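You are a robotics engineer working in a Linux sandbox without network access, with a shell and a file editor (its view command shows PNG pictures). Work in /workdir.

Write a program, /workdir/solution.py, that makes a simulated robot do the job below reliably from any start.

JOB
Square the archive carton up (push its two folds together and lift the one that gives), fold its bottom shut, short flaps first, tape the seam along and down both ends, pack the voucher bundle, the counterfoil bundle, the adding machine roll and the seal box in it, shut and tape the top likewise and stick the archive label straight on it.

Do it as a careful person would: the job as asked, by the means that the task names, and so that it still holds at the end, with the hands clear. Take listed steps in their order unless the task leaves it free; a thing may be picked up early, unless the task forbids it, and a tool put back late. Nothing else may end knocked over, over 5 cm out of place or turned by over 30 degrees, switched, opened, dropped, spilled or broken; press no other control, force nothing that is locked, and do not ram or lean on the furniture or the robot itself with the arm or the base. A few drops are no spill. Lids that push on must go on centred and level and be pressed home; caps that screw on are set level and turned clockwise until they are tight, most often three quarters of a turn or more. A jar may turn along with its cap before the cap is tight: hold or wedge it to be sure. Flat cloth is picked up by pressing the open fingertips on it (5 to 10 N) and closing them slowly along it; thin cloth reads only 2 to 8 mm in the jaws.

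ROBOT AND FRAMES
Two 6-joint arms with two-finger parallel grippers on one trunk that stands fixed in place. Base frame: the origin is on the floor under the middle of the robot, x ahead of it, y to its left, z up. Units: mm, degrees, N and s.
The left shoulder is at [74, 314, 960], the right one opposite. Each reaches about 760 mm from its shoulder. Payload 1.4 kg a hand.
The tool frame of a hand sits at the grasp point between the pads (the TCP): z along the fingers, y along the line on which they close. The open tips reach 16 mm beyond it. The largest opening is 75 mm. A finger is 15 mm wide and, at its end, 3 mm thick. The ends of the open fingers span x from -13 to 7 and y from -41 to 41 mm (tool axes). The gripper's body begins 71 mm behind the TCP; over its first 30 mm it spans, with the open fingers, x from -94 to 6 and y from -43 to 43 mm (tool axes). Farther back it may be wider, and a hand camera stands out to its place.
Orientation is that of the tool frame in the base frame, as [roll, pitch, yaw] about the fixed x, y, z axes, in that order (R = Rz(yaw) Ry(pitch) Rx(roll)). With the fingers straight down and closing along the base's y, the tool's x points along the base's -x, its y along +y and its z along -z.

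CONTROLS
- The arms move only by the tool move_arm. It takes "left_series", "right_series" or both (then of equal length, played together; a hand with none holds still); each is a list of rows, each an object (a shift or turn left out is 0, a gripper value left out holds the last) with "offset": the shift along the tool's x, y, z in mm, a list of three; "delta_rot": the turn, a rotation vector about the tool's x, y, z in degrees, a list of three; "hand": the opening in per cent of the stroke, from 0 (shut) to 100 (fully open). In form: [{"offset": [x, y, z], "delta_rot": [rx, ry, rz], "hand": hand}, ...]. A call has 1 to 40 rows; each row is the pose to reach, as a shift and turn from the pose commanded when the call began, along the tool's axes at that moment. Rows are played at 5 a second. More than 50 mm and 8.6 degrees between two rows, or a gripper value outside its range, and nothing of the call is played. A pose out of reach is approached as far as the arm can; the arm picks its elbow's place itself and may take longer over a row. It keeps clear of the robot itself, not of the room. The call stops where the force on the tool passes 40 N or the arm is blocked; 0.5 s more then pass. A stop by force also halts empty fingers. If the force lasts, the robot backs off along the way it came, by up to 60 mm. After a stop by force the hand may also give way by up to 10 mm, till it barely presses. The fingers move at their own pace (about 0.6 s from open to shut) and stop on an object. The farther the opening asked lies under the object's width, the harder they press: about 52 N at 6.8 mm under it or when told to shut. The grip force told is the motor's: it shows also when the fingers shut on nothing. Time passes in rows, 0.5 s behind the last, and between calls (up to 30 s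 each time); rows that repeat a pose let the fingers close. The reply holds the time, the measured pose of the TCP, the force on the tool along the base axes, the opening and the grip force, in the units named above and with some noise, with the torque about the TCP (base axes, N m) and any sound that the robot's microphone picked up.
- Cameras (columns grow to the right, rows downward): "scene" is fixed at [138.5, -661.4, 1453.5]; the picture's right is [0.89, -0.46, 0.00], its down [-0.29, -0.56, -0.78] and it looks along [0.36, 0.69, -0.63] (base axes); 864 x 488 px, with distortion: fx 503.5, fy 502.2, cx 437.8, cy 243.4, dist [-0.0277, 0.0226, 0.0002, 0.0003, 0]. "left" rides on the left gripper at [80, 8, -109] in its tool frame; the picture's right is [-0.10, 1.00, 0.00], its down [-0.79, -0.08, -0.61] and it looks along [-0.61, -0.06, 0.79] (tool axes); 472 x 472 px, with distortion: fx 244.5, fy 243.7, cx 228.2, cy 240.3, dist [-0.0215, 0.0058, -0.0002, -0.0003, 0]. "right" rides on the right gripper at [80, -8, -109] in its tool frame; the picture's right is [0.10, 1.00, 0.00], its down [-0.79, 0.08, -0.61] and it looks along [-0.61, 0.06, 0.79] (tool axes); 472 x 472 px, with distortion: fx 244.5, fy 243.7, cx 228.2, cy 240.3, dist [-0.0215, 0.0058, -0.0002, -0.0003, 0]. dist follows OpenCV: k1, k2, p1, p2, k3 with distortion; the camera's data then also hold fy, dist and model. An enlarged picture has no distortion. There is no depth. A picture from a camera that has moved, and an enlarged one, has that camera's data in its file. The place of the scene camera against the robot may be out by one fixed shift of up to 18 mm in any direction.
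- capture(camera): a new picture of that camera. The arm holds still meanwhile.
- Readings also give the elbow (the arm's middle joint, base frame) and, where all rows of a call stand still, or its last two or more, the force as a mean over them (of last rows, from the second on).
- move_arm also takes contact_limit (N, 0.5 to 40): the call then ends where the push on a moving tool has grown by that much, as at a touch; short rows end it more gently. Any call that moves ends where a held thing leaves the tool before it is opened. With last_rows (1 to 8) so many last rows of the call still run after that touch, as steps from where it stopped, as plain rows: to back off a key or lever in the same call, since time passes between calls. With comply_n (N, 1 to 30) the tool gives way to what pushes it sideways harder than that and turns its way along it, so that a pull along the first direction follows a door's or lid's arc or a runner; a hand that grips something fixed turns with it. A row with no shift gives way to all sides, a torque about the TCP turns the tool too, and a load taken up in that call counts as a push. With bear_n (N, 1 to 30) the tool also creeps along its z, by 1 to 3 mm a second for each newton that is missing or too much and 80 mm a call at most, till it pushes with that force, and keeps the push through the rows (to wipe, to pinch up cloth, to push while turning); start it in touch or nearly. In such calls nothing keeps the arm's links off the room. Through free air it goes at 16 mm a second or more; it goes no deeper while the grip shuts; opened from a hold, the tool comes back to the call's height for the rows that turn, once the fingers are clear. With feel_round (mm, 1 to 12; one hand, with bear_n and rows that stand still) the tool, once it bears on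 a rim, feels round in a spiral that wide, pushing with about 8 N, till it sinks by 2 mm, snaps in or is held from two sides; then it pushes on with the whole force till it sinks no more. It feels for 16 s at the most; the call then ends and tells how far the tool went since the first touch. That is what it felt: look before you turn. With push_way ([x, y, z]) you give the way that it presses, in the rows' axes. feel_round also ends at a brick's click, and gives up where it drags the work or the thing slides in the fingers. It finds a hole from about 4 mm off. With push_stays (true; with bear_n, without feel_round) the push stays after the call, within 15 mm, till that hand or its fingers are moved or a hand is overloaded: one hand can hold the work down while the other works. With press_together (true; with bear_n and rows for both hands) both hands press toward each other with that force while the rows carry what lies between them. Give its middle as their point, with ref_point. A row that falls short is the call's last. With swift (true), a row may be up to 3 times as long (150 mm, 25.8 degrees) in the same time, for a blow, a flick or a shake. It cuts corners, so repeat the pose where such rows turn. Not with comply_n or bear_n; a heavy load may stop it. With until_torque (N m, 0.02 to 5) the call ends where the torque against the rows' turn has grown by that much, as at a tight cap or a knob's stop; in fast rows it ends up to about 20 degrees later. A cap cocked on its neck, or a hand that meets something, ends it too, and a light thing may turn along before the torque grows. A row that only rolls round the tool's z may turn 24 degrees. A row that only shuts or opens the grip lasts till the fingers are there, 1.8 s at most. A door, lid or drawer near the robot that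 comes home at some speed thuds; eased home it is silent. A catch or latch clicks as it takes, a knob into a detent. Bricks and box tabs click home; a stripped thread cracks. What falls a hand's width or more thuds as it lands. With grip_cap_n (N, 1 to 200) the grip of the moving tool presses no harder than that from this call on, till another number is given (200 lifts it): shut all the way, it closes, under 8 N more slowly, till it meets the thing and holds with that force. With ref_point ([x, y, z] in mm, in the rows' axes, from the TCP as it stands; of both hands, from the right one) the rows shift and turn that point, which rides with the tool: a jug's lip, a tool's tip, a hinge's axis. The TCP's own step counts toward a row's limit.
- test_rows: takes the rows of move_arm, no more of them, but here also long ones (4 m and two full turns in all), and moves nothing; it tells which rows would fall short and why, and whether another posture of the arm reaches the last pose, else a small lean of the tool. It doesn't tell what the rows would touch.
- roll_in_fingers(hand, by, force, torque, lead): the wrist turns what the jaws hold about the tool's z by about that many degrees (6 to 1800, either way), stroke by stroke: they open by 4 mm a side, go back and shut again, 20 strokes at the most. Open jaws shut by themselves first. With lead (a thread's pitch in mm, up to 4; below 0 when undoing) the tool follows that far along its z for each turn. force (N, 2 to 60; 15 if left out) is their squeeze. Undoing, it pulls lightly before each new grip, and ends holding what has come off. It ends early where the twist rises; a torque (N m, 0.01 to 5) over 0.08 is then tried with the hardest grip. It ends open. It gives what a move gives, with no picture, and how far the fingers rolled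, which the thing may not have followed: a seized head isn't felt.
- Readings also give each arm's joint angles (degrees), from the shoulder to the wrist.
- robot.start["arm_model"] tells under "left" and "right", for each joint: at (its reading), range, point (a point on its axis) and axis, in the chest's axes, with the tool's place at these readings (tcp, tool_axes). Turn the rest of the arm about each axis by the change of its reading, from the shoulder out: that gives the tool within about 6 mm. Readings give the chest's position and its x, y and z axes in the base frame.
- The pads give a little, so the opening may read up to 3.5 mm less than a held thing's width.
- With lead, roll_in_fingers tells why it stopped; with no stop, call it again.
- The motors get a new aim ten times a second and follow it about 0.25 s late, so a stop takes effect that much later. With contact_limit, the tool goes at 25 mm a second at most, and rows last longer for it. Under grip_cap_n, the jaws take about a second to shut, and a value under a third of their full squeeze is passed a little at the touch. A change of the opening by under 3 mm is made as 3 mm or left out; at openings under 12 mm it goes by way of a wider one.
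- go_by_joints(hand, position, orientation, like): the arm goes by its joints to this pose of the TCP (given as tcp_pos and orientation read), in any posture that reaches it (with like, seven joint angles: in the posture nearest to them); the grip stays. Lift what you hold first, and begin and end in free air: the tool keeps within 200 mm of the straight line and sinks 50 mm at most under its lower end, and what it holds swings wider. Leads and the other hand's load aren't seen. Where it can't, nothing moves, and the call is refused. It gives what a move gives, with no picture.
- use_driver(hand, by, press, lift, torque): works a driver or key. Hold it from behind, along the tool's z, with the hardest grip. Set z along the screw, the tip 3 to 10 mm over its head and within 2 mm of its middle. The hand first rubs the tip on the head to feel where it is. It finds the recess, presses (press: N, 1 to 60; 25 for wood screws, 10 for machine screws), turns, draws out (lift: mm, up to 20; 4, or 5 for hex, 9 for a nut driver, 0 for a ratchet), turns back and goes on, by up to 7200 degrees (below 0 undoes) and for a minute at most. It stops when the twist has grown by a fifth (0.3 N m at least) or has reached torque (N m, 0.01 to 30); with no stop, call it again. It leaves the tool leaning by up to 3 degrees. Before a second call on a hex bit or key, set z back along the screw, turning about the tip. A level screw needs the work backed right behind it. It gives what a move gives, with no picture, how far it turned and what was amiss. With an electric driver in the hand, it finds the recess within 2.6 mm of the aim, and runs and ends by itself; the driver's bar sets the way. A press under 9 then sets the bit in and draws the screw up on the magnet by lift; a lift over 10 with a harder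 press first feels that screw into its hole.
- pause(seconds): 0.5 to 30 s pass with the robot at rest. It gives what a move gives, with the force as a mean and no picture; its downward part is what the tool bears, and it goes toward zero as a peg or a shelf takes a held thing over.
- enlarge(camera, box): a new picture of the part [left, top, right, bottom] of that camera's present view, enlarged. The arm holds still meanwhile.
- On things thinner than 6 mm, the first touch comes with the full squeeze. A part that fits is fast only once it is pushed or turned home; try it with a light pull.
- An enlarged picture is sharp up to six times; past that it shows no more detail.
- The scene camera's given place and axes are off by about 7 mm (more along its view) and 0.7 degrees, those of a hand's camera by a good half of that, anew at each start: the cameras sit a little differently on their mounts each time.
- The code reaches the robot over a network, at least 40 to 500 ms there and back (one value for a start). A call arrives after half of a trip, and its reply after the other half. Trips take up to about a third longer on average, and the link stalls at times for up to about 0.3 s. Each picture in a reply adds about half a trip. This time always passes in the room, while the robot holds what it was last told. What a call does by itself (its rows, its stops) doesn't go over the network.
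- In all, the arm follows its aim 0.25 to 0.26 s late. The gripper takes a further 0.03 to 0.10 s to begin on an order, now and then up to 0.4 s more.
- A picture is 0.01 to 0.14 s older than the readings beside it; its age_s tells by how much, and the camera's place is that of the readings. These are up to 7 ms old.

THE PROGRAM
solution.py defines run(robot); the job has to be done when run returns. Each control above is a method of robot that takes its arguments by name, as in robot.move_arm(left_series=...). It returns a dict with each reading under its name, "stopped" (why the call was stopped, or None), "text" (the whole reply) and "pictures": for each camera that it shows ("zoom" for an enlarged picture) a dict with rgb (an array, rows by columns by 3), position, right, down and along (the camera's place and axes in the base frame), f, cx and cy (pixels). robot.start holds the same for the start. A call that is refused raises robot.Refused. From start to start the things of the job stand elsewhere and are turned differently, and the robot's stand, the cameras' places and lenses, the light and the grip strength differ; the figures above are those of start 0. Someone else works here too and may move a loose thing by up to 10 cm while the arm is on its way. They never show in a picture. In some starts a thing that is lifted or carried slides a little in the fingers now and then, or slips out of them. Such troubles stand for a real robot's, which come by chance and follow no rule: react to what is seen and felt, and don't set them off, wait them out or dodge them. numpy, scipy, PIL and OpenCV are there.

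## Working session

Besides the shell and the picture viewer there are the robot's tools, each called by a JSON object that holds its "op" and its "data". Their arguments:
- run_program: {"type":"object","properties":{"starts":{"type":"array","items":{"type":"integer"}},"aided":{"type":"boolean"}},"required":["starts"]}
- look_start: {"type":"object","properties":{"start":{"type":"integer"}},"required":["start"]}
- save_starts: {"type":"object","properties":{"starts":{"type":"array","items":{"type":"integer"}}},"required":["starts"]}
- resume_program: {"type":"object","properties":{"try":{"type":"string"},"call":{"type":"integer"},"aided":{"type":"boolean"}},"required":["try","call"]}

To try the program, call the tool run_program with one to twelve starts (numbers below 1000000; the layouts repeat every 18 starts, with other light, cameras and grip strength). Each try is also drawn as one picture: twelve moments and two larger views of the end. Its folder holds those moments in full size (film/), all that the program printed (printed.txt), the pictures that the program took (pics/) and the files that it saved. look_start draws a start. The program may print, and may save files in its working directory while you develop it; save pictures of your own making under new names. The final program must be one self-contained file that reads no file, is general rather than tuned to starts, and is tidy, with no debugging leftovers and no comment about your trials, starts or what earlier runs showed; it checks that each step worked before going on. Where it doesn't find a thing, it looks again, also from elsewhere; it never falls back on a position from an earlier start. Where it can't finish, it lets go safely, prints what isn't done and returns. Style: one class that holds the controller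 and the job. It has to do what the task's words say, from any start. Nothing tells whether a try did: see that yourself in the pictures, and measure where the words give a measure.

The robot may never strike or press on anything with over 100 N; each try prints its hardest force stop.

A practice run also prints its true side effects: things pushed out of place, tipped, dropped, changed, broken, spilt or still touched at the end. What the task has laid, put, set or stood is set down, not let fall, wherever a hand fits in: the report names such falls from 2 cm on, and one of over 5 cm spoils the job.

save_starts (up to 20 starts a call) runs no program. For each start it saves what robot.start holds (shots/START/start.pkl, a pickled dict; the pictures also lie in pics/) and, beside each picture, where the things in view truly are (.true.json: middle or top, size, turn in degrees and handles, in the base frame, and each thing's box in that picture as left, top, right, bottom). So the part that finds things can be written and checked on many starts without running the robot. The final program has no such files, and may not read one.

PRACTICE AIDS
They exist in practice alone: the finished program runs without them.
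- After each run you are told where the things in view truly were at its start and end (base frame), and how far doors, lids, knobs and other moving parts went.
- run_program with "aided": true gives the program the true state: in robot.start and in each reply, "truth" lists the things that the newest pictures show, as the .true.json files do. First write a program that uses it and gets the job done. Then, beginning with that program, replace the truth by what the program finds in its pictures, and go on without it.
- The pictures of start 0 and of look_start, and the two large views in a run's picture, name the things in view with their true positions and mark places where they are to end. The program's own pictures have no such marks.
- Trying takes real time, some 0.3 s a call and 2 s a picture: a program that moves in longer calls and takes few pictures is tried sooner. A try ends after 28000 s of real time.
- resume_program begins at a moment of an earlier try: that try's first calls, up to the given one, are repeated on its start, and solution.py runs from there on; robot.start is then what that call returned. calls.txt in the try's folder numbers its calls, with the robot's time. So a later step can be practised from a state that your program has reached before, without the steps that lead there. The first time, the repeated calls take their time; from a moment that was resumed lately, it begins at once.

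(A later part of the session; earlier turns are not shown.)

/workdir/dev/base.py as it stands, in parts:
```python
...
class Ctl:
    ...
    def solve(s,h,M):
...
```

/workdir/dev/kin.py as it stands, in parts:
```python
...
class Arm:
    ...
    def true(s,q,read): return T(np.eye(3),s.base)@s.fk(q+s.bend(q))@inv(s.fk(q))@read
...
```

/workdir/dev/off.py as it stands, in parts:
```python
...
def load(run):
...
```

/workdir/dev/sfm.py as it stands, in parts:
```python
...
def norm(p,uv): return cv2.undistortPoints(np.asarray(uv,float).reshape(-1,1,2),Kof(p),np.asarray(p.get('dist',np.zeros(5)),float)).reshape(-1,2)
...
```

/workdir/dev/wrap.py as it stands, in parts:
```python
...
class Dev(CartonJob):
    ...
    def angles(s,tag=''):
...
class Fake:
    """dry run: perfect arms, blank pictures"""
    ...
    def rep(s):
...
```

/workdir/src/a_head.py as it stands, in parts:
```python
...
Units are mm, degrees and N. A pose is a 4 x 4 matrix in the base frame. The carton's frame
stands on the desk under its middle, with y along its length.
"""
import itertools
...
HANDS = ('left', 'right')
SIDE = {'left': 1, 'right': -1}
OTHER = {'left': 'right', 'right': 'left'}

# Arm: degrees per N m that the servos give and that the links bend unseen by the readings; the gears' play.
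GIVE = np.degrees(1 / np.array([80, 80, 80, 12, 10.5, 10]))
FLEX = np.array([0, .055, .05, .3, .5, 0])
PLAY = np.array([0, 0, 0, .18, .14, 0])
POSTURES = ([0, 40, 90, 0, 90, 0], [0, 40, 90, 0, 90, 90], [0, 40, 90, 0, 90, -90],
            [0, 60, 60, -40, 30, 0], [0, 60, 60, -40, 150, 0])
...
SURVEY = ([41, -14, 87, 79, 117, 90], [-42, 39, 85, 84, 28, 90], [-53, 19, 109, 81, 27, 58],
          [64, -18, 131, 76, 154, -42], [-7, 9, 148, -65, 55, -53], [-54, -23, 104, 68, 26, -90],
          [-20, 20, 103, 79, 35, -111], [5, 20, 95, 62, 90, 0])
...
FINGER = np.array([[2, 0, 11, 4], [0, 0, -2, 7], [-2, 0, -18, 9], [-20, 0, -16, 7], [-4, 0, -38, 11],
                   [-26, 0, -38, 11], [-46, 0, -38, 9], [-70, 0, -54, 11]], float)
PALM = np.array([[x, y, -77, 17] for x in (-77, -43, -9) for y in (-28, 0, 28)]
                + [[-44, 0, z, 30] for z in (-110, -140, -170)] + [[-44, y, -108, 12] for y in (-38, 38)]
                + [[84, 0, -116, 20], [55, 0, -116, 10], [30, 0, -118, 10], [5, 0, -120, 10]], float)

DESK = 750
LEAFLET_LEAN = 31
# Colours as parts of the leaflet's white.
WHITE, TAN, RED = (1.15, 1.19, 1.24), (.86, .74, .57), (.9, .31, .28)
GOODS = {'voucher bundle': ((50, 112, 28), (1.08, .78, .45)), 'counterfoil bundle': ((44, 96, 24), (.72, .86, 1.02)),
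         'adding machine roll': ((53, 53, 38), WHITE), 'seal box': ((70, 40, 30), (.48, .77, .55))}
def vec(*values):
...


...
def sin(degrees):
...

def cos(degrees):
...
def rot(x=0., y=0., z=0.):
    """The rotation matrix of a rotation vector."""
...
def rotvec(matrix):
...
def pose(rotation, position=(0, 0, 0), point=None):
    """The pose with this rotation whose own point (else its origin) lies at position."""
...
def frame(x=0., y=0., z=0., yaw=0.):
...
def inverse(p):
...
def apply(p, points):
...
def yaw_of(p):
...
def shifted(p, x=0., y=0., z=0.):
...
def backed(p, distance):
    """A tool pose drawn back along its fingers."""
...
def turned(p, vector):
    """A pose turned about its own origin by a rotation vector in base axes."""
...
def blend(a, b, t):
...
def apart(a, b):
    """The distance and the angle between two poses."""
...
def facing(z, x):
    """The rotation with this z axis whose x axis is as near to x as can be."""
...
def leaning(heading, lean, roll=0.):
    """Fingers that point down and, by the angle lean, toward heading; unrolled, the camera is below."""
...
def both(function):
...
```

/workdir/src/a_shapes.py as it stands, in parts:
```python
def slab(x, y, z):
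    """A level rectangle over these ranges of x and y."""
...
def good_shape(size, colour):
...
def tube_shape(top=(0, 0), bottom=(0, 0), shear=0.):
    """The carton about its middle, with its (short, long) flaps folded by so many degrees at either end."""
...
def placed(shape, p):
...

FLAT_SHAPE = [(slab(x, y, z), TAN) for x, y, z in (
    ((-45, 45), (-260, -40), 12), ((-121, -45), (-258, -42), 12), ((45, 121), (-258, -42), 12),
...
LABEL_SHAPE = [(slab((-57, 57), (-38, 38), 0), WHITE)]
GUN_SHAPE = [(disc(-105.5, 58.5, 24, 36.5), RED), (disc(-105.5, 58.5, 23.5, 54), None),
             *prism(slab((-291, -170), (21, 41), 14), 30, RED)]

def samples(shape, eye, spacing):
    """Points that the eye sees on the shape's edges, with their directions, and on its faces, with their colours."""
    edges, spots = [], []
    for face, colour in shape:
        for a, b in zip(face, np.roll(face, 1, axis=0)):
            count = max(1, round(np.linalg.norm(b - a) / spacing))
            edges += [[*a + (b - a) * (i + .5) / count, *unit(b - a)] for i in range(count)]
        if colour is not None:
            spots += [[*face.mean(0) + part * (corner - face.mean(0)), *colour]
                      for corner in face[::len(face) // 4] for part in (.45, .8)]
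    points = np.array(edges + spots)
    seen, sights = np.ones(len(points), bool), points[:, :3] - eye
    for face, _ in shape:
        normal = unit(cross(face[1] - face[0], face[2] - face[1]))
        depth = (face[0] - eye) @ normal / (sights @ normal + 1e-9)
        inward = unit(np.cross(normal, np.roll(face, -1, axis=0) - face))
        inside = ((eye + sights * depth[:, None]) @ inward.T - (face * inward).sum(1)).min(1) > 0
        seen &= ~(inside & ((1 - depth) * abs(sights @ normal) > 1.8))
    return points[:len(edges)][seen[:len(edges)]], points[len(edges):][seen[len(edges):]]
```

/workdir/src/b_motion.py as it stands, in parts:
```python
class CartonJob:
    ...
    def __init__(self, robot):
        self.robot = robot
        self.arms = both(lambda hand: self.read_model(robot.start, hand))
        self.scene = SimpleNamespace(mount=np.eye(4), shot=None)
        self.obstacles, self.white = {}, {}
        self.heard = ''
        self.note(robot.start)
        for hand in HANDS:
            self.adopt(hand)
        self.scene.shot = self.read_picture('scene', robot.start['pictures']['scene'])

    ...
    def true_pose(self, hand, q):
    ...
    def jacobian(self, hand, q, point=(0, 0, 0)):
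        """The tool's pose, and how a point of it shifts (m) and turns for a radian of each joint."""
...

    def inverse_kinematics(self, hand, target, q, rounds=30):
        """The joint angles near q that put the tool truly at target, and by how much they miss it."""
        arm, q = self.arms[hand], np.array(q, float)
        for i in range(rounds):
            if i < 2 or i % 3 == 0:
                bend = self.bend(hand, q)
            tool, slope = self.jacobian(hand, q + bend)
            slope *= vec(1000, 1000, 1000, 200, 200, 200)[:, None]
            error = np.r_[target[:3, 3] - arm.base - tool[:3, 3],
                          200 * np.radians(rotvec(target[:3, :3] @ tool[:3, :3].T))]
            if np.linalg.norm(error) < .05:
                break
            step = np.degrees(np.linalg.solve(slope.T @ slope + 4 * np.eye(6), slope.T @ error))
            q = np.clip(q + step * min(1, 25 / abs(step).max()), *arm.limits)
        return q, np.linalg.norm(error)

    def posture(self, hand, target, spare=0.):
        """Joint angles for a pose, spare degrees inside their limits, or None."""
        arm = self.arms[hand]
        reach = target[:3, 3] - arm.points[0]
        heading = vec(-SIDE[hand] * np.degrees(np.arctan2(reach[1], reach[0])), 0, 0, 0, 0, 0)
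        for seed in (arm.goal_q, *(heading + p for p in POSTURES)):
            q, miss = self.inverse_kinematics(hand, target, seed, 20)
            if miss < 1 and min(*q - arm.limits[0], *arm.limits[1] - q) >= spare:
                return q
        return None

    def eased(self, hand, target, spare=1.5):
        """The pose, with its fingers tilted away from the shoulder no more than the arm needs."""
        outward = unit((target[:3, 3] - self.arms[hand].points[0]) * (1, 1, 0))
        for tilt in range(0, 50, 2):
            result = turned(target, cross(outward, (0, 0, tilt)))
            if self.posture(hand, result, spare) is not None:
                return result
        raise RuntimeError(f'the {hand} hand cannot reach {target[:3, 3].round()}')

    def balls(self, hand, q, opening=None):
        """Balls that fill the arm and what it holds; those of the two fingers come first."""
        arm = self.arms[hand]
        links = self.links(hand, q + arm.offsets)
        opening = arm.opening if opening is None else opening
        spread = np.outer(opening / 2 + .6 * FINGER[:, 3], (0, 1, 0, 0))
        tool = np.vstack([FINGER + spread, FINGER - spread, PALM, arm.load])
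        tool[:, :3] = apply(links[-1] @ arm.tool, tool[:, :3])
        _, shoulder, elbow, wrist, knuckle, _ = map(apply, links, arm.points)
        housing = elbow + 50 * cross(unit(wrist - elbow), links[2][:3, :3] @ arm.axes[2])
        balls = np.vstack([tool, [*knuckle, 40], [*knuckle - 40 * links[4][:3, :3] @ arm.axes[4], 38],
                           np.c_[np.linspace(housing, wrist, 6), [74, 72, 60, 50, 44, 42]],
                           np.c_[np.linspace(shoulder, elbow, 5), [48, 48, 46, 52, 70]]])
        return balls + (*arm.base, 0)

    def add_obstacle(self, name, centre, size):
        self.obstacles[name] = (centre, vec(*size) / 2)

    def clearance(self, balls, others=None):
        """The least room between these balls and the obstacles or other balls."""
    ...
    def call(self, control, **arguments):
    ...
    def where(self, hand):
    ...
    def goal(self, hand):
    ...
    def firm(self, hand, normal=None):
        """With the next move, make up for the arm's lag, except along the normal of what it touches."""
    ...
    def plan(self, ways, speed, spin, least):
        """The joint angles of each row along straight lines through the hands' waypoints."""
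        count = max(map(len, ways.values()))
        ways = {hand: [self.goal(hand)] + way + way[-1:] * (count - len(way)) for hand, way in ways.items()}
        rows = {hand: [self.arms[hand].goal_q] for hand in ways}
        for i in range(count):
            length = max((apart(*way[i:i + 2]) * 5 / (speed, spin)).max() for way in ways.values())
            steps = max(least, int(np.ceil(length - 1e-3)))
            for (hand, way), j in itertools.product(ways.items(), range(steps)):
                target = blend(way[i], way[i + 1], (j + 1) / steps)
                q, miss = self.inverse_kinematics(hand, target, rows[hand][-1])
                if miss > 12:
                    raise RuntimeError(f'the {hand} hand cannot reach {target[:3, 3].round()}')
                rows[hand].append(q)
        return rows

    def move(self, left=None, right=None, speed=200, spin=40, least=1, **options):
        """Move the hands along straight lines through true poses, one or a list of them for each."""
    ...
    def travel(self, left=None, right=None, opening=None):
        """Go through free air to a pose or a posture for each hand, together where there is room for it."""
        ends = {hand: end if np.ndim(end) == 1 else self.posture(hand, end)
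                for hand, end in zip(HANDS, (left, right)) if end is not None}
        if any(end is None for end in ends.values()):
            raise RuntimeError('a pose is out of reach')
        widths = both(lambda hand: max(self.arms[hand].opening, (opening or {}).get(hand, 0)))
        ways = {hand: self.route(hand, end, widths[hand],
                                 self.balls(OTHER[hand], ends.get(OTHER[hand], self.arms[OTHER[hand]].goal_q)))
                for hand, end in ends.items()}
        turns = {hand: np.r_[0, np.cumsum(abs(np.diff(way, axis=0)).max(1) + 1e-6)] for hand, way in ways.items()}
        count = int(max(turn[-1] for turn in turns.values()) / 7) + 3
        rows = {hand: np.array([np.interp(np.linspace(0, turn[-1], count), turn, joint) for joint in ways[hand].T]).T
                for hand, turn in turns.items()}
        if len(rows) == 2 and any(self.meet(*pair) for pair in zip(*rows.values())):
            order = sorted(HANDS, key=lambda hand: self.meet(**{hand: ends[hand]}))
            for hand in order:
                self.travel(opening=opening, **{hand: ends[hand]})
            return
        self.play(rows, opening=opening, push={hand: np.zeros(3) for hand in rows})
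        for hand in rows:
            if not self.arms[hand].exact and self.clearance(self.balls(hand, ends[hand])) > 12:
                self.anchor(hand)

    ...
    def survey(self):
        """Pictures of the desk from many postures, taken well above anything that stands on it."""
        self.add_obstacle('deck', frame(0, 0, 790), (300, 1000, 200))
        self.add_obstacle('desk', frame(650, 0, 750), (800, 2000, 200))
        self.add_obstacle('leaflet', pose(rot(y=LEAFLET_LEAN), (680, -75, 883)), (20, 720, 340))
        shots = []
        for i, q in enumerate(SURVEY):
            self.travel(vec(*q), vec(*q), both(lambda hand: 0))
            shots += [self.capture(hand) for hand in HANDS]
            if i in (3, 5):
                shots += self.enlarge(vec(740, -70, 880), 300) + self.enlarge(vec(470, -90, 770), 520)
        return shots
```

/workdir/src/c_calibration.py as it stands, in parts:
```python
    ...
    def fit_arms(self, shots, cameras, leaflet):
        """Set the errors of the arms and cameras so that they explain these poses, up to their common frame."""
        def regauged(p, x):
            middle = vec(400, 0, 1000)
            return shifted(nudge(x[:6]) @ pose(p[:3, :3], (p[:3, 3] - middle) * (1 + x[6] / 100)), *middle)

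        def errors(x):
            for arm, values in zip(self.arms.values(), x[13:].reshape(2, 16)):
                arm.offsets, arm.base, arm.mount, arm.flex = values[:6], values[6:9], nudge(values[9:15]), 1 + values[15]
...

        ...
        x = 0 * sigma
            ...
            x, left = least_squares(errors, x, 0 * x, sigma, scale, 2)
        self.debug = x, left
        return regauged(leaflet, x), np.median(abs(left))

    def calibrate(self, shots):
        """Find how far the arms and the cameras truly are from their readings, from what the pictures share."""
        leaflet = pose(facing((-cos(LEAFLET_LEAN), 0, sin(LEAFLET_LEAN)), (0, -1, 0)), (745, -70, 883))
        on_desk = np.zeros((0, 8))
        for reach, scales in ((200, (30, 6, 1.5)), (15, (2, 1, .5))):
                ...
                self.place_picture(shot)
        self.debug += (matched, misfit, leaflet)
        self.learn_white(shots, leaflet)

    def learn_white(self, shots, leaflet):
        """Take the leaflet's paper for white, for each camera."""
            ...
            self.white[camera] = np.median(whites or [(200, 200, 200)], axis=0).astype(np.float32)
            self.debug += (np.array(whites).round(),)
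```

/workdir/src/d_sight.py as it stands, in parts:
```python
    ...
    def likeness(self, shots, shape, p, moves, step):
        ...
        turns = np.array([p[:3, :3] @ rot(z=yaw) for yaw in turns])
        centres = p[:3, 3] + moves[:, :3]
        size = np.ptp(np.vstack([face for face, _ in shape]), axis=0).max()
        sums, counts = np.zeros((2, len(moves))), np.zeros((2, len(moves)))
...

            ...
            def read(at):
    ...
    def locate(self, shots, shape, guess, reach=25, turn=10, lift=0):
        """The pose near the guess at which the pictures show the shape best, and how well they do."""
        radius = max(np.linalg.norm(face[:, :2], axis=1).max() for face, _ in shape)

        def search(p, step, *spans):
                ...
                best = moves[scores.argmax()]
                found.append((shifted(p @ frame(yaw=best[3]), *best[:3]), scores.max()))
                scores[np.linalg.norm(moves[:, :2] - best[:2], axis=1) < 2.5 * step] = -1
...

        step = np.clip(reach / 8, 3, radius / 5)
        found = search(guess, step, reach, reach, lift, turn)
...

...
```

View /workdir/sheet.png

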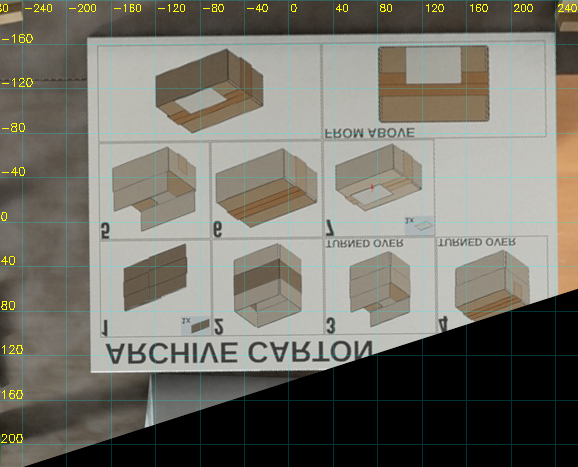

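```bash
cd /workdir; python3 - <<'E'
s=open('src/b_motion.py').read()
i=s.index("    def inverse_kinematics("); j=s.index("    def balls(")
s=s[:i]+'''    def inverse_kinematics(self, hand, target, q, rounds=30):
        """The joint angles near q for a true pose, and by how much they miss it; the turn yields before the place."""
        arm = self.arms[hand]
        low, high = arm.limits + vec([3], [-3])
        q = np.clip(q, low, high)
        for i in range(rounds):
            if i < 2 or i % 3 == 0:
                bend = self.bend(hand, q)
            tool, slope = self.jacobian(hand, q + bend)
            slope *= vec(1000, 1000, 1000, 35, 35, 35)[:, None]
            shift, turn = target[:3, 3] - arm.base - tool[:3, 3], rotvec(target[:3, :3] @ tool[:3, :3].T)
            error, step = np.r_[shift, 35 * np.radians(turn)], np.zeros(6)
            for _ in range(2):
                slope[:, (q <= low) & (step < 0) | (q >= high) & (step > 0)] = 0
                damping = 20 + 30 * np.linalg.norm(error)
                step = np.degrees(np.linalg.solve(slope.T @ slope + damping * np.eye(6), slope.T @ error))
            if abs(step).max() < .01:
                break
            q = np.clip(q + step * min(1, 25 / abs(step).max()), low, high)
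        return q, vec(np.linalg.norm(shift), np.linalg.norm(turn))

    def posture(self, hand, target):
        """The best joint angles for a pose, and by how much they miss it."""
        arm = self.arms[hand]
        reach = target[:3, 3] - arm.points[0]
        heading = vec(-SIDE[hand] * np.degrees(np.arctan2(reach[1], reach[0])), 0, 0, 0, 0, 0)
        found = []
        for seed in (arm.goal_q, *(heading + p for p in POSTURES)):
            found.append(self.inverse_kinematics(hand, target, seed))
            if found[-1][1].sum() < 1:
                break
        return min(found, key=lambda item: item[1].sum())

    def strain(self, hand, way, room=6, opening=None):
        """How badly the hand would follow these poses: 0 if it reaches all of them with room to spare."""
        q, worst = self.posture(hand, way[0])[0], 0
        for target in way:
            q, miss = self.inverse_kinematics(hand, target, q)
            worst = max(worst, miss.sum() + max(0, room - self.clearance(self.balls(hand, q, opening))))
        return worst

    @staticmethod
    def best(options, cost, enough=1.):
        """The first option whose cost is small enough, else the one that costs least."""
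        tried = []
        for option in options:
            tried.append((cost(option), len(tried), option))
            if tried[-1][0] <= enough:
                break
        return min(tried)[2]

'''+s[j:]
s=s.replace("                if miss > 12:\n","                if (miss > (10, 35)).any():\n")
s=s.replace('''        ends = {hand: end if np.ndim(end) == 1 else self.posture(hand, end)
                for hand, end in zip(HANDS, (left, right)) if end is not None}
        if any(end is None for end in ends.values()):
            raise RuntimeError('a pose is out of reach')
''','''        ends = {hand: end if np.ndim(end) == 1 else self.posture(hand, end)[0]
                for hand, end in zip(HANDS, (left, right)) if end is not None}
''')
s=s.replace('''    def add_obstacle(self, name, centre, size):
        self.obstacles[name] = (centre, vec(*size) / 2)
''','''    def add_obstacle(self, name, p, points):
        """Keep clear of the box, square to the pose p, that holds these points of its frame."""
        low, high = np.min(points, axis=0), np.max(points, axis=0)
        self.obstacles[name] = (p @ frame(*(low + high) / 2), (high - low) / 2)
''')
s=s.replace('''        self.add_obstacle('deck', frame(0, 0, 790), (300, 1000, 200))
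        self.add_obstacle('desk', frame(650, 0, 750), (800, 2000, 200))
        self.add_obstacle('leaflet', pose(rot(y=LEAFLET_LEAN), (680, -75, 883)), (20, 720, 340))
''','''        self.add_obstacle('deck', frame(), ((-150, -500, 600), (150, 500, 890)))
        self.add_obstacle('desk', frame(), ((250, -1000, 600), (1200, 1000, DESK + 100)))
        self.add_obstacle('leaflet', LEAFLET, ((-360, -170, 45), (360, 170, 65)))
''')
s=s.replace("self.travel(vec(*q), vec(*q), both(lambda hand: 0))","self.travel(vec(*q), vec(*q), SHUT)")
s=s.replace("push={hand: np.zeros(3) for hand in rows})","push=FREE)")
s=s.replace("self.heard = ''\n","self.heard = ''\n        self.places = {}\n")
open('src/b_motion.py','w').write(s)

s=open('src/c_calibration.py').read()
s=s.replace('''        leaflet = pose(facing((-cos(LEAFLET_LEAN), 0, sin(LEAFLET_LEAN)), (0, -1, 0)), (745, -70, 883))
        on_desk = np.zeros((0, 8))''','''        leaflet, on_desk = LEAFLET, np.zeros((0, 8))''')
s=s.replace("        self.debug = x, left\n","").replace("            self.debug += (np.array(whites).round(),)\n","")
s=s.replace("        self.debug += (matched, misfit, leaflet)\n","""        if misfit > 1.5 or matched.sum() < 14:
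            raise RuntimeError('the pictures do not agree with each other')
""")
s=s.replace("        self.learn_white(shots, leaflet)\n","        self.learn_white(shots, leaflet)\n        return leaflet\n")
open('src/c_calibration.py','w').write(s)

s=open('src/a_head.py').read()
s=s.replace("LEAFLET_LEAN = 31\n","").replace("OTHER = {'left': 'right', 'right': 'left'}\n","OTHER = {'left': 'right', 'right': 'left'}\nSHUT = dict.fromkeys(HANDS, 0)\nFREE = dict.fromkeys(HANDS, (0, 0, 0))\nTIP = (0, 0, 14)\n")
s=s.replace("(50, 112, 28)","(112, 50, 28)").replace("(44, 96, 24)","(96, 44, 24)")
s=s.replace("DESK = 750\n","""DESK, BOARD = 750, 762
# Heights of the carton's middle: lying, standing on its open flaps, and standing on its shut bottom.
LYING, ON_FLAPS, UPRIGHT = DESK + 77, DESK + 121.3, DESK + 47.3
LID = 47.3
""")
s=s.replace("frame\nstands on the desk under its middle, with y along its length.","frame\nis level and lies at its middle, with y along its length.")
open('src/a_head.py','w').write(s)

s=open('src/a_shapes.py').read()
s=s.replace("FLAT_SHAPE = [",'''def corners(shape):
    return np.vstack([face for face, _ in shape])


def lying(shape):
    """A shape laid down with its top toward the robot."""
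    return placed(shape, pose(rot(y=-90)))


# The leaflet leans back, about here, behind the place of work.
LEAFLET = pose(facing((-cos(31), 0, sin(31)), (0, -1, 0)), (735, -80, 883))
LEAFLET_SHAPE = [(slab((-210, 210), (-151, 151), 0), (1, 1, 1))]
FLAT_SHAPE = [''')
open('src/a_shapes.py','w').write(s)

s=open('src/d_sight.py').read()
s=s.replace("centres = p[:3, 3] + moves[:, :3]","centres = apply(p, moves[:, :3])").replace("np.ptp(np.vstack([face for face, _ in shape]), axis=0)","np.ptp(corners(shape), axis=0)")
s=s.replace("(shifted(p @ frame(yaw=best[3]), *best[:3]), scores.max())","(p @ frame(*best), scores.max())")
s=s.replace("radius = max(np.linalg.norm(face[:, :2], axis=1).max() for face, _ in shape)","radius = np.linalg.norm(corners(shape)[:, :2], axis=1).max()")
s=s.replace("np.clip(reach / 8, 3, radius / 5)","np.clip(reach / 8, 3, min(radius / 5, 13))")
s+='''
    def search(self, shots, shapes, guess, turn):
        """Which of the shapes the pictures show near the guess, or a hand's width off: (score, index, pose)."""
        found = [self.locate(shots, shape, guess, 24, min(turn, 12)) for shape in shapes]
        index = int(np.argmax([score for _, score in found]))
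        p, score = found[index]
        far, far_score = self.locate(shots, shapes[index], guess, 120, turn)
        return (far_score, index, far) if far_score > score + .03 else (score, index, p)

    def viewpoint(self, hand, centre, distance, attempt):
        """A pose with room round it from which the hand's camera sees a place; another one at each attempt."""
        options = (pose(leaning(-SIDE[hand] * (heading + (0, -22, 18)[attempt % 3]), lean), centre,
                        (15, 0, distance * part - 109))
                   for part in (1, .85) for lean in (48, 38, 58, 28) for heading in (62, 45, 25, 0))
        return self.best(options, lambda p: self.strain(hand, [p], 25), 3)

    def find(self, name, shapes, guess, hands=HANDS, turn=25, shots=None):
        """Look for a thing, from several sides if need be; note where it is, and tell which shape it has."""
        points = apply(guess, corners(shapes[0]))
        centre, radius = (points.min(0) + points.max(0)) / 2, np.linalg.norm(np.ptp(points, axis=0)) / 2
        self.add_obstacle(name, guess, np.vstack([corners(shape) for shape in shapes]))
        for attempt in range(4):
            if attempt or not shots:
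                distance = np.clip(2.1 * radius + 40 * attempt, 280, 400)
                self.travel(opening=SHUT, **{hand: self.viewpoint(hand, centre, distance, attempt) for hand in hands})
                shots = [self.capture(hand) for hand in hands] + self.enlarge(centre, radius + 120)
            score, index, p = self.search(shots, shapes, guess, turn)
            if score > .42:
                self.places[name] = p
                self.add_obstacle(name, p, corners(shapes[index]))
                return index
        raise RuntimeError(f'the {name} is not to be seen')

    def look_round(self):
        """Calibrate, find all things of the job and choose the place of work between them."""
        shots = self.survey()
        leaflet = self.calibrate(shots)
        shots = [shots[i] for i in (0, 1, 2, 3, 4, 5, 6, 7, 10, 11, -2, -1)]
        label = self.locate(shots, LABEL_SHAPE, frame(405, -375, 834), 190, 10)[0]
        label = self.locate(shots, LABEL_SHAPE, label, 12, 4, 18)[0]
        self.level(shots, 840 - label[2, 3])
        leaflet = self.locate(shots, LEAFLET_SHAPE, shifted(leaflet, z=840 - label[2, 3]), 200, 3)[0]
        self.add_obstacle('leaflet', leaflet, ((-210, -160, -20), (210, 151, 0)))
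        self.add_obstacle('desk', frame(), ((250, -1000, 600), (1200, 1000, DESK)))
        self.find('label', [LABEL_SHAPE], shifted(label, z=840 - label[2, 3]), ['right'], 10, shots)
        feeder = self.places['feeder'] = shifted(self.places['label'], z=DESK - 840)
        self.add_obstacle('feeder', feeder, ((-33, -60, 0), (86, 60, 87)))
        self.add_obstacle('tape board', feeder, ((-58, -235, 0), (222, 95, 12)))
        self.add_obstacle('tape sign', feeder, ((212, -235, 0), (222, 95, 28)))
        self.find('gun', [GUN_SHAPE], feeder @ frame(97, -213, 41, -90), ['right'], 15, shots)
        for name, good in GOODS.items():
            turn = 0 if good[0][0] == good[0][1] else 90
            guess = self.locate(shots, good_shape(*good), frame(510, 270, BOARD), 200, turn)[0]
            self.find(name, [good_shape(*good)], guess, ['left'], turn, shots)
        voucher, counterfoil = (self.places[name][:3, 3] for name in list(GOODS)[:2])
        board = pose(facing((0, 0, 1), voucher - counterfoil), (voucher + counterfoil) / 2)
        self.add_obstacle('goods board', board, ((-142, -80, -12), (142, 80, 0)))
        self.find('carton', [FLAT_SHAPE], frame(455, 40, DESK), HANDS, 35, shots)

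        right = feeder[1, 3] + 95
        left = apply(board, [(x, y, 0) for x in (-140, 140) for y in (-80, 80)])[:, 1].min()
        near, far = feeder[0, 3] - 88, apply(leaflet, (0, -151, 0))[0]
        y = right + 288 + np.clip((left - right - 460) / 3, 0, 20)
        self.places['flat'] = frame(min(480 - .3 * max(y, 0), far - 130), y, DESK)
        self.places['work'] = frame(np.clip(440, near + 112, far - 150), np.clip(-30, right + 144, left - 146))
'''
open('src/d_sight.py','w').write(s)
E
cat > src/e_erect.py <<'E'

    # ------------------------------------------------------------------ squaring and turning the carton

    def find_carton(self, shapes, guess=None, hands=HANDS):
        return self.find('carton', shapes, self.places['carton'] if guess is None else guess, hands)

    def approach(self, ways, opening=SHUT, speed=60):
        """Travel to the first pose of each hand's way to the carton, then follow the rest of it."""
        self.travel(opening=opening, **{hand: way[0] for hand, way in ways.items()})
        self.move(**{hand: way[1:] for hand, way in ways.items()}, speed=speed)

    def press(self, push, **options):
        """Stay, and let the hands' pushes grow or fade."""
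        self.move(**{hand: self.goal(hand) for hand in push}, push=push, **{'least': 3, **options})

    def slide_flat(self):
        """Slide the flat carton under two fingertips to where both of its folds can be reached."""
        start, end = self.places['carton'], self.places['flat']
        fingers = {'left': pose(leaning(-30, 20), (0, 60, 9), TIP), 'right': pose(leaning(30, 20), (0, -200, 12), TIP)}
        self.approach(both(lambda hand: [shifted(start @ fingers[hand], z=up) for up in (45, 0)]))
        self.press(both(lambda hand: (0, 0, -7)))
        shifts = both(lambda hand: ((end - start) @ fingers[hand])[:3, 3])
        self.move(**both(lambda hand: [blend(start, end, t) @ fingers[hand] for t in (.25, .5, .75, 1)]), speed=50,
                  push=both(lambda hand: 2.5 * shifts[hand] / (np.linalg.norm(shifts[hand]) + 10) + (0, 0, -7)))
        self.press(FREE)
        self.move(**both(lambda hand: shifted(end @ fingers[hand], z=50)), speed=100)
        self.find_carton([FLAT_SHAPE], end)

    def push_folds(self):
        """Squeeze the two folds, lift the right one, and bend the walls past square so that they spring back to it."""
        flat = self.places['carton']
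        axes = flat[:3, :3]

        def left(y, z):
            return flat @ pose(rot(x=-27) @ facing((.1, 0, -1), (-1, 0, 0)), (0, y, z), (3, 3, 15))

        def right(y, z, roll=0., lean=2., outward=.15, height=12.):
            return flat @ pose(rot(x=-lean) @ facing((outward, 0, -1), (-cos(roll), -sin(roll), 0)), (0, y, z),
                               (-(2 + height) * sin(roll), (3 + .29 * height) * cos(roll), 14 - height))

        def arc(angle):
            return right(-106 - 153 * cos(angle), 6 + 153 * sin(angle), np.interp(angle, (35, 70), (0, 85)),
                         np.interp(angle, (60, 85, 110, 150), (2, 14, 14, 0)), .15 + angle / 400,
                         np.interp(angle, (14, 45, 90), (11, 16, 20)))

        self.approach({'left': [left(128, z) for z in (70, 20, 0)], 'right': [right(-276, z) for z in (80, 30, 12)]})
        self.move(left(116, 0), right(-263, 12), speed=25, hold=3,
                  push={'left': axes @ (0, -5, -1), 'right': axes @ (0, 5, 0)})
        self.move(right=right(-258, 47), speed=25)
        self.press({'left': axes @ (0, -26, -1), 'right': axes @ (0, 26, -2)}, least=10)
        if self.where('right')[2, 3] < right(-258, 35)[2, 3]:
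            raise RuntimeError('the fold does not give')
        for first, last, across, down in ((14, 25, 14, 4), (25, 40, 9, 4), (40, 70, 6, 8), (70, 88, 3.5, 14)):
            self.move(self.goal('left'), [arc(angle) for angle in np.linspace(first, last, 4)[1:]], speed=70,
                      push={'left': axes @ (0, -.6 * across, -1), 'right': axes @ (0, across, -down)})
        self.move([left(130, 12), left(150, 70), left(290, 200)], push=FREE)
        for first, last, across, down in ((88, 100, 1, 13), (100, 115, 0, 7), (115, 132, 0, 6)):
            self.move(right=[arc(angle) for angle in np.linspace(first, last, 4)[1:]], speed=70,
                      push={'right': axes @ (0, across, -down)})
        self.call('pause', seconds=6)
        self.move(right=[arc(115), arc(100), shifted(arc(90), 0, -30, 30)], speed=80, push=FREE)

    def square_up(self):
        self.find_carton([FLAT_SHAPE])
        for _ in range(3):
            if (apart(self.places['carton'], self.places['flat']) > (8, 3)).any():
                self.slide_flat()
        self.push_folds()
        self.find_carton([lying(tube_shape())], shifted(self.places['carton'], z=LYING - DESK))

    def upend(self, height):
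        """Lift the lying carton by its upper flap and stand it on its far end, at the place of work."""
        carton, work, length = self.places['carton'], self.places['work'], height - DESK + 105

        def way(hand, side, slant):
            def pinch(place, tilt, yaw=0.):
                along, aside = vec(cos(tilt), 0, -sin(tilt)), vec(0, SIDE[hand], 0)
                return pose(rot(z=yaw) @ facing(cos(slant) * along - sin(slant) * aside, aside), place)

            def arc(tilt, up):
                return apply(work, (151 * sin(tilt) - length * cos(tilt) - 76, side,
                                    DESK + length * sin(tilt) + 151 * cos(tilt) + up))

            start, yaw = apply(carton, (-105, side, 80)), yaw_of(carton)
            lifted = [pinch([*(start + (arc(70, 0) - start) * part)[:2], arc(tilt, 22)[2]], tilt, yaw * (1 - part))
                      for tilt, part in ((12, 0), (30, .25), (50, .6), (70, 1))]
            lowered = [pinch(arc(tilt, up), min(tilt, 85)) for tilt, up in ((78, 0), (84, -2), (90, -2))]
            return [backed(pinch(start, 12, yaw), 45), pinch(start, 12, yaw)] + lifted + lowered

        del self.obstacles['carton']
        options = [(hand, SIDE[hand] * side, slant) for side in (40, 70, 0) for hand in HANDS for slant in (30, 15, 45)]
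        hand, side, slant = self.best(options, lambda option: self.strain(option[0], way(*option), 10, 34))
        poses = way(hand, side, slant)
        self.add_obstacle('carton', carton, ((-121, -115, -77), (height - DESK, 115, 79)))
        self.approach({hand: poses[:2]}, {hand: 34}, 80)
        if self.grip(hand, 0) < .8:
            raise RuntimeError('the fingers missed the flap')
        self.move(**{hand: poses[2:6]}, speed=80, spin=30)
        self.move(**{hand: poses[6:]}, speed=35, spin=20)
        self.grip(hand, 22)
        self.move(**{hand: backed(poses[-1], 50)}, speed=80)

    def stand_tube(self):
        self.upend(ON_FLAPS)
        self.find_carton([tube_shape()], shifted(self.places['work'], z=ON_FLAPS))

    def tumble(self):
        """Clamp the carton by its end walls and lay it down with its open end toward the robot."""
        carton = self.places['carton']

        def clamp(hand, x, z, turn, out=0.):
            pitch = 55 - turn * (hand == 'left')
            slant = min(24, np.degrees(np.arcsin(.22 / cos(pitch)))) if hand == 'left' else 23
            inward, along = vec(0, -SIDE[hand], 0), vec(sin(pitch), 0, -cos(pitch))
            return carton @ pose(facing(cos(slant) * inward + sin(slant) * along, along),
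                                 (x, SIDE[hand] * (112 + out), z + DESK - ON_FLAPS), (-2, 0, 14))

        self.approach(both(lambda hand: [clamp(hand, -58, 130, 0, out) for out in (25, 1)]), {'left': 46, 'right': 0})
        self.press(both(lambda hand: carton[:3, :3] @ (0, -10 * SIDE[hand], .5)), least=4)
        way = ((0, -58, 18), (20, -48, 18), (45, -11, 18), (70, 14, 18), (84, 14, 12), (84, 14, 0), (86, 14, -3))
        self.move(**both(lambda hand: [clamp(hand, x, 130 * cos(turn) + 134 * sin(turn) + up, turn)
                                       for turn, x, up in way]), speed=70, spin=25, least=2)
        self.move(**both(lambda hand: clamp(hand, 14, 134, 86)), push=FREE, least=3)
        self.move(**both(lambda hand: clamp(hand, 14, 142, 80, 20)))
        self.find_carton([lying(tube_shape(bottom=(90, 90)))], carton @ frame(26, 0, LYING - ON_FLAPS))

    def stand_box(self):
        self.upend(UPRIGHT)
        self.find_carton([tube_shape(bottom=(90, 90))], shifted(self.places['work'], z=UPRIGHT))

    def swivel(self, yaw, shape):
        """Turn the standing carton about its middle with two fingers that push its walls opposite ways."""
        carton = self.places['carton']
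        turn = yaw - yaw_of(carton)
        fingers = ({'left': (leaning(-75, 36, -15), (77, 80), (1, 0)), 'right': (leaning(15, 30), (-77, -85), (-1, 0))}
                   if turn > 0 else
                   {'left': (leaning(-60, 28, -25), (55, 113), (0, 1)),
                    'right': (leaning(15, 22, 15), (-55, -113), (0, -1))})

        def finger(hand, angle, out, up=0):
            rotation, place, normal = fingers[hand]
            tool, normal = pose(rotation, (*place, LID - 28), TIP), vec(*normal, 0)
            edges = apply(tool, FINGER_EDGES)
            inside = ((edges - (*place, 0)) @ normal)[edges[:, 2] < LID].min()
            return carton @ frame(z=up, yaw=angle) @ shifted(tool, *normal * (out - inside))

        self.approach(both(lambda hand: [finger(hand, 0, *at) for at in ((22, 60), (18, 0), (3, 0))]), speed=100)
        self.move(**both(lambda hand: [finger(hand, angle, 0) for angle in np.linspace(0, turn + 4 * np.sign(turn), 7)]),
                  speed=60)
        self.move(**both(lambda hand: [finger(hand, turn, 20), finger(hand, turn, 30, 70)]))
        self.find_carton([shape], carton @ frame(yaw=turn))
E
cat > src/f_fold.py <<'E'

    # ------------------------------------------------------------------ folding and packing

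    def on_short_flap(self, hand, angle):
        """The pose of a fingertip on a short flap that is folded so far, and the push that holds it there."""
        carton, side = self.places['carton'], SIDE[hand]
        outward = vec(0, side * cos(angle), sin(angle))
        place = vec(-2, side * (111.5 - 58 * sin(angle)), 41.7 + 58 * cos(angle)) + 2.5 * outward
        lean = np.interp(angle, (100, 150), (38, 14))
        tool = pose(facing((.03, -side * sin(lean), -cos(lean)), (0, side, 0)), place,
                    (np.interp(angle, (60, 100), (0, 5)), 0, 14))
        return carton @ tool, carton[:3, :3] @ outward * -np.interp(angle, (0, 40, 100, 120), (1.5, 6.4, 6.4, 3.5))

    def fold_short_flaps(self, over):
        """Fold both short flaps; the hands named bend theirs far over, so that it stays down, and let go."""
        def fold(hands, angles, **options):
            for first, last in zip(angles, angles[1:]):
                self.move(**{hand: [self.on_short_flap(hand, a)[0] for a in np.linspace(first, last, 4)[1:]]
                             for hand in hands}, speed=50,
                          push={hand: self.on_short_flap(hand, last)[1] for hand in hands}, **options)

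        def away(hand, angle, y, z):
            return shifted(self.on_short_flap(hand, angle)[0], *self.places['carton'][:3, :3] @ (0, SIDE[hand] * y, z))

        self.approach(both(lambda hand: [away(hand, 0, y, 0) for y in (30, 0)]))
        fold(HANDS, (0, 20, 45, 70, 92))
        fold(over, (92, 122, 142))
        fold(over, (142, 160), hold=10)
        self.move(**{hand: [away(hand, angle, 0, 0) for angle in (140, 120, 100, 80, 55)] + [away(hand, 55, 50, 55)]
                     for hand in over}, speed=100, push=FREE)

    def on_long_flap(self, hand, angle):
        """The pose of a finger whose slanting back rides on a long flap's edge, and its push: left on the near one."""
        side, late = SIDE[hand], max(0, angle - 50) / 40
        tip = 76 * vec(sin(min(angle, 50)), cos(min(angle, 50))) - ((26, 15) if hand == 'left' else (22, 18))
        tip += (vec(52, 2) - tip) * late
        rotation = (facing((0, -sin(50), -cos(50)), (-1, 0, 0)) if hand == 'left' else
                    rot(y=-35) @ facing((0, sin(50), -cos(50)), (0, -1, 0)))
        push = (side * np.interp(angle, (0, 20, 50, 90), (2, 3, 3, 0)), 0,
                -np.interp(angle, (0, 20, 50, 70, 90), (2, 3.5, 4, 6, 11)))
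        place = (side * (tip[0] - 76), side * (11 * late - 9) - 5, 45.7 + tip[1])
        return self.places['carton'] @ pose(rotation, place, TIP), self.places['carton'][:3, :3] @ push

    def plough(self, hands, angles):
        """Fold these hands' long flaps through the angles."""
        if angles[0] == 0:
            self.approach({hand: [shifted(self.on_long_flap(hand, 0)[0], -10 * SIDE[hand], 0, 22),
                                  self.on_long_flap(hand, 0)[0]] for hand in hands})
        for first, last in zip(angles, angles[1:]):
            self.move(**{hand: [self.on_long_flap(hand, a)[0] for a in ((first + last) / 2, last)] for hand in hands},
                      speed=50, push={hand: self.on_long_flap(hand, last)[1] for hand in hands})

    def leave_long_flaps(self):
        self.call('pause', seconds=3)
        self.move(**both(lambda hand: [self.on_long_flap(hand, angle)[0] for angle in (70, 50, 35)]
                         + [shifted(self.on_long_flap(hand, 35)[0], 0, 60 * SIDE[hand], 40)]), speed=100, push=FREE)

    def fold_bottom(self):
        self.fold_short_flaps(HANDS)
        self.find_carton([tube_shape((90, 0))])
        self.plough(HANDS, (0, 15, 32, 50, 70, 90))
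        self.leave_long_flaps()
        if self.find_carton([tube_shape((90, 50)), tube_shape((90, 5))]):
            raise RuntimeError('the long flaps stay up')

    def fold_top(self):
        """The goods leave room to bend only the right short flap over, so the far long flap traps the left one."""
        self.fold_short_flaps(['right'])
        self.plough(['right'], (0, 15, 32, 50))
        held = self.goal('left')
        self.move([shifted(held, 0, 5, 15), shifted(held, 0, 30, 70)], push=FREE)
        self.plough(['left'], (0, 15, 32, 50))
        self.plough(HANDS, (50, 70, 90))
        self.leave_long_flaps()
        if self.find_carton([tube_shape((90, angle), (90, 90)) for angle in (48, 5)]):
            raise RuntimeError('the long flaps stay up')

    def hover(self, name, hand, shape, turn, grasp, opening, height=65):
        """Go above a thing and look again till it is seen to lie there; returns the pose that takes it."""
        for _ in range(4):
            before = self.places[name]
            self.travel(opening={hand: opening}, **{hand: backed(grasp(before), height)})
            self.find(name, [shape], before, [hand], turn, [self.capture(hand)] + self.enlarge(before[:3, 3], 300))
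            if (apart(self.where(hand), backed(grasp(self.places[name]), height)) < (12, 10)).all():
                return grasp(self.places[name])
        raise RuntimeError(f'the {name} does not stay in its place')

    def pack_good(self, name, x, y, off, lean, floor):
        """Set a good down in the carton at (x, y), floor above its bottom, gripped off its middle and leaning."""
        (length, width, height), arm, carton = GOODS[name][0], self.arms['left'], self.places['carton']
        opening = min(75, width + 16)

        def grasp(p):
            if length == width:
                p = frame(*p[:3, 3], 90)
            options = [p @ frame(yaw=yaw) @ pose(np.diag([1., -1, -1]), (-off, 0, height - 3)) for yaw in (0, 180)]
            wrists = [self.posture('left', option) for option in options]
            tool = self.true_pose('left', min(wrists, key=lambda item: item[1].sum() + abs(item[0][5]) / 20)[0])
            lowest = apply(tool, [(0, side * opening / 2, 16) for side in (-1, 1)])[:, 2].min()
            return shifted(tool, z=max(0, BOARD + 1 - lowest))

        def inside(up):
            low = floor + height - 3 + width / 2 * sin(abs(lean)) + 7 + DESK - UPRIGHT
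            return carton @ pose(rot(y=-lean) @ rot(z=90) @ np.diag([1., -1, -1]),
                                 (x - min(up, 80) * sin(lean) / cos(lean), y, low + up))

        tool = self.hover(name, 'left', good_shape(*GOODS[name]), 90 * (length != width), grasp, opening)
        self.move([backed(tool, 40), tool], speed=80)
        if abs(self.grip('left', 0, 14) - width + 1) > 6:
            raise RuntimeError(f'the fingers missed the {name}')
        del self.obstacles[name]
        arm.weight, arm.load = 1, vec(*[(off + end * (length - width) / 2, 0, height / 2, width * .6) for end in (-1, 1)])
        self.move(backed(tool, 65), speed=100)
        self.travel(inside(190 - floor))
        self.move([inside(up) for up in (150 - floor, 110, 70, 40, 10)], speed=120)
        self.move(inside(0), speed=40)
        self.grip('left', arm.opening + 9, 200)
        arm.weight, arm.load = 0, np.zeros((0, 4))
        self.move([inside(up) for up in (25, 70, 110, 160 - floor)], speed=150)

    def pack(self):
        voucher, counterfoil, roll, seal = GOODS
        self.pack_good(voucher, 33, 5, 10, 10, 0)
        self.pack_good(counterfoil, -25, 5, 10, -6, 0)
        self.pack_good(roll, 31, 12, 0, 8, 28)
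        self.pack_good(seal, -25, 8, 0, -5, 24)
        self.find_carton([tube_shape(bottom=(90, 90))])
E
cat > src/g_tape.py <<'E'

    # ------------------------------------------------------------------ taping and labelling

    def take_gun(self):
        arm = self.arms['right']
        tool = self.hover('gun', 'right', GUN_SHAPE, 25, lambda p: p @ GUN_GRASP, 42, 75)
        self.move(right=[backed(tool, 40), tool], speed=80)
        if not 17 < self.grip('right', 0) < 26:
            raise RuntimeError('the fingers missed the tape gun')
        to_tool = inverse(GUN_GRASP)
        arm.weight, arm.weight_at, arm.contact = 3.9, apply(to_tool, (-125, 45, 0)), to_tool[:3, 3]
        self.move(right=[shifted(tool, z=40), turned(shifted(tool, -10, 0, 130), (0, -25, 0))], speed=100)
        arm.load = np.c_[apply(to_tool, GUN_BALLS[:, :3]), GUN_BALLS[:, 3]]
        del self.obstacles['gun']

    def put_gun_back(self):
        arm, tool = self.arms['right'], self.places['gun'] @ GUN_GRASP
        self.travel(right=turned(shifted(tool, -10, 0, 130), (0, -25, 0)))
        self.move(right=[shifted(tool, z=40), shifted(tool, z=12)], speed=100)
        self.move(right=shifted(tool, z=-1), speed=30)
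        arm.weight, arm.load, arm.contact = 0, np.zeros((0, 4)), vec(0, 0, 12)
        self.move(right=tool, least=3)
        self.grip('right', 42)
        self.move(right=backed(tool, 75))
        self.add_obstacle('gun', self.places['gun'], corners(GUN_SHAPE))

    def lay_tape(self):
        """Roll the tape up the right end, along the seam and down the left end, while the left hand holds the flaps."""
        lid = self.places['carton'] @ frame(z=LID)
        axes, wall, top, end = lid[:3, :3], 1, 2, 122

        def gun(y, z, lean):
            return lid @ pose(rot(x=-lean) @ facing((-1, 0, 0), (0, 0, -1)), (0, y, z)) @ GUN_GRASP

        def roll(y, z, lean, push=(0, 0), on=None, firm=True):
            if firm:
                self.firm('right', None if on is None else axes[:, on])
            self.move(right=gun(y, z, lean), speed=40, spin=20, least=3, push={'right': axes @ (0, *push)})
            return (inverse(lid) @ self.where('right') @ inverse(GUN_GRASP))[1:3, 3]

        def straddle(z):
            return lid @ pose(leaning(-90, 48), (0, 40, z), (4, 0, 14))

        def aside(z):
            return lid @ pose(leaning(-152, 48, -75), (58, 40, z), TIP)

        self.travel(right=gun(-165, -18, -8))
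        self.travel(straddle(75), opening={'left': 60})
        self.move(straddle(32), speed=60, push={'left': (0, 0, -3)})
        self.move(straddle(2), speed=40, push={'left': (0, 0, -15)})
        self.add_obstacle('carton', lid, ((-78, -115, DESK - lid[2, 3]), (78, 115, 0)))

        roll(-end - 18, -46, -8)
        roll(-end - 10, -46, -8)
        roll(-end, -46, -8, (1.5, 0))
        lid = lid @ frame(y=np.clip(roll(-end, -45, -8, (5.5, 0), wall)[0] + end, -10, 10))
        for z in (-32, -19, -6):
            roll(-end, z, -8, (5.5, 0), wall)
        roll(-end, -4, -8, (.5, 0), firm=False)
        roll(-end - 2, 18, -4, firm=False)
        roll(-105.5, 19, 0)
        roll(-104.5, 12.5, 0, (0, -1.5))
        roll(-103.5, 12.5, 0, (0, -6), top)
        for y in (-72, -42, -12):
            roll(y, 12.5, 0, (1, -6), top)

        self.move([shifted(self.goal('left'), *axes @ (20, 20, 30)), aside(25)], push=FREE, opening=SHUT)
        self.move(aside(1), speed=50, push={'left': (0, 0, -2)})
        self.press({'left': (0, 0, -15)})
        for y, lean in ((18, 3), (48, 8), (76, 18), (88, 32), (95, 47), (101, 47), (105.5, 47)):
            roll(y, 12.5, lean, (0, -5.5), top)
        roll(107.5, 12.5, 47, (0, -1), firm=False)
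        for out in (0, 6, 12, 18):
            if roll(end + out, -2, 47, (0, -.5), firm=False)[1] < 0:
                break
        roll(end + 2, -8, 47, (-2, 0), firm=False)
        for z, lean in ((-10, 47), (-22, 49), (-34, 52), (-46, 52)):
            roll(end + 2, z, lean, (-6, 0), wall)
        self.heard = ''
        roll(end + 2, -46, 38, (-3, 0), wall)
        roll(end + 4, -46, 30, (-1, 0), wall)
        roll(end + 30, -30, 30, firm=False)
        roll(end + 40, 40, 30)
        self.move([aside(16), shifted(aside(70), y=40)], push=FREE)

    def tape(self, bottom):
        """Turn the carton so that both hands reach the seam, and tape it."""
        self.swivel(59, tube_shape((90, 50), bottom))
        self.take_gun()
        self.lay_tape()
        self.put_gun_back()
        if self.find_carton([tube_shape((90, angle), bottom) for angle in (90, 50)]):
            raise RuntimeError('the tape does not hold the flaps')

    def tape_bottom(self):
        self.tape((0, 0))
        self.swivel(0, tube_shape((90, 90)))

    def tape_top(self):
        self.tape((90, 90))

    def stick_label(self):
        """Take the label by its free end, let it hang, and lay it along the seam from its far end on."""
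        lid = self.places['carton'] @ frame(z=LID)

        def laying(y, z):
            return lid @ pose(leaning(-90, 60, -90), (0, y, z))

        tool = self.hover('label', 'right', LABEL_SHAPE, 10,
                          lambda p: p @ pose(leaning(0, 45, -90), (-55, 0, -2), (0, 0, 4)), 22, 60)
        self.move(right=[backed(tool, 35), tool], speed=50)
        self.grip('right', 0)
        del self.obstacles['label']
        self.move(right=[shifted(tool, z=20), shifted(tool, 8, 0, 70), shifted(tool, 8, 0, 130)], speed=50)
        self.travel(right=laying(27, 110))
        self.move(right=[laying(*at) for at in ((27, 74), (38, 58), (48, 38), (55, 18), (57, 9))], speed=30)
        self.move(right=laying(57, 16), opening={'right': 11}, least=3)
        self.move(right=laying(85, 22), speed=20)
        self.move(right=laying(85, 70), speed=60)
        self.travel(right=self.viewpoint('right', lid[:3, 3], 330, 0))
        self.travel(lid @ pose(leaning(-95, 22), (0, -42, 40), TIP))
        for y in (-42, 0, 42):
            self.move([lid @ pose(leaning(-95, 22), (0, y, z), TIP) for z in (12, 0)], speed=60)
            self.press({'left': (0, 0, -7)})
            self.move(lid @ pose(leaning(-95, 22), (0, y, 14), TIP), speed=60, push=FREE)
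        self.find('label', [LABEL_SHAPE], lid @ frame(z=2, yaw=90), HANDS, 20)

    # ------------------------------------------------------------------ the job

    def steps(self):
        return (('look round', self.look_round), ('square the carton up', self.square_up),
                ('stand it on its top', self.stand_tube), ('fold its bottom shut', self.fold_bottom),
                ('tape its bottom', self.tape_bottom), ('lay it down', self.tumble),
                ('stand it upright', self.stand_box), ('pack the goods', self.pack),
                ('fold its top shut', self.fold_top), ('tape its top', self.tape_top),
                ('stick the label on', self.stick_label))
E
python3 - <<'E'
s=open('/workdir/src/a_shapes.py').read()
s=s.replace("\n\ndef samples(","""GUN_BALLS = vec((0, 0, -12, 16), (0, 0, 12, 16), (-12, 24, 0, 14), (-105, 57, 0, 54), (-240, 32, 0, 22),
                (-280, 32, 0, 25), (-50, 20, 0, 26))
GUN_GRASP = pose(facing((0, 0, -1), (1, 0, 0)), (-193, 32, 4))
FINGER_EDGES = np.vstack([np.linspace(vec(*a) * (1, side, 1), vec(*b) * (1, side, 1), 40) for side in (1, -1)
                          for a, b in (((7, 3, 15), (7, 20, -60)), ((-2, 3, 14), (-57, 12, -40)))])


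def samples(""")
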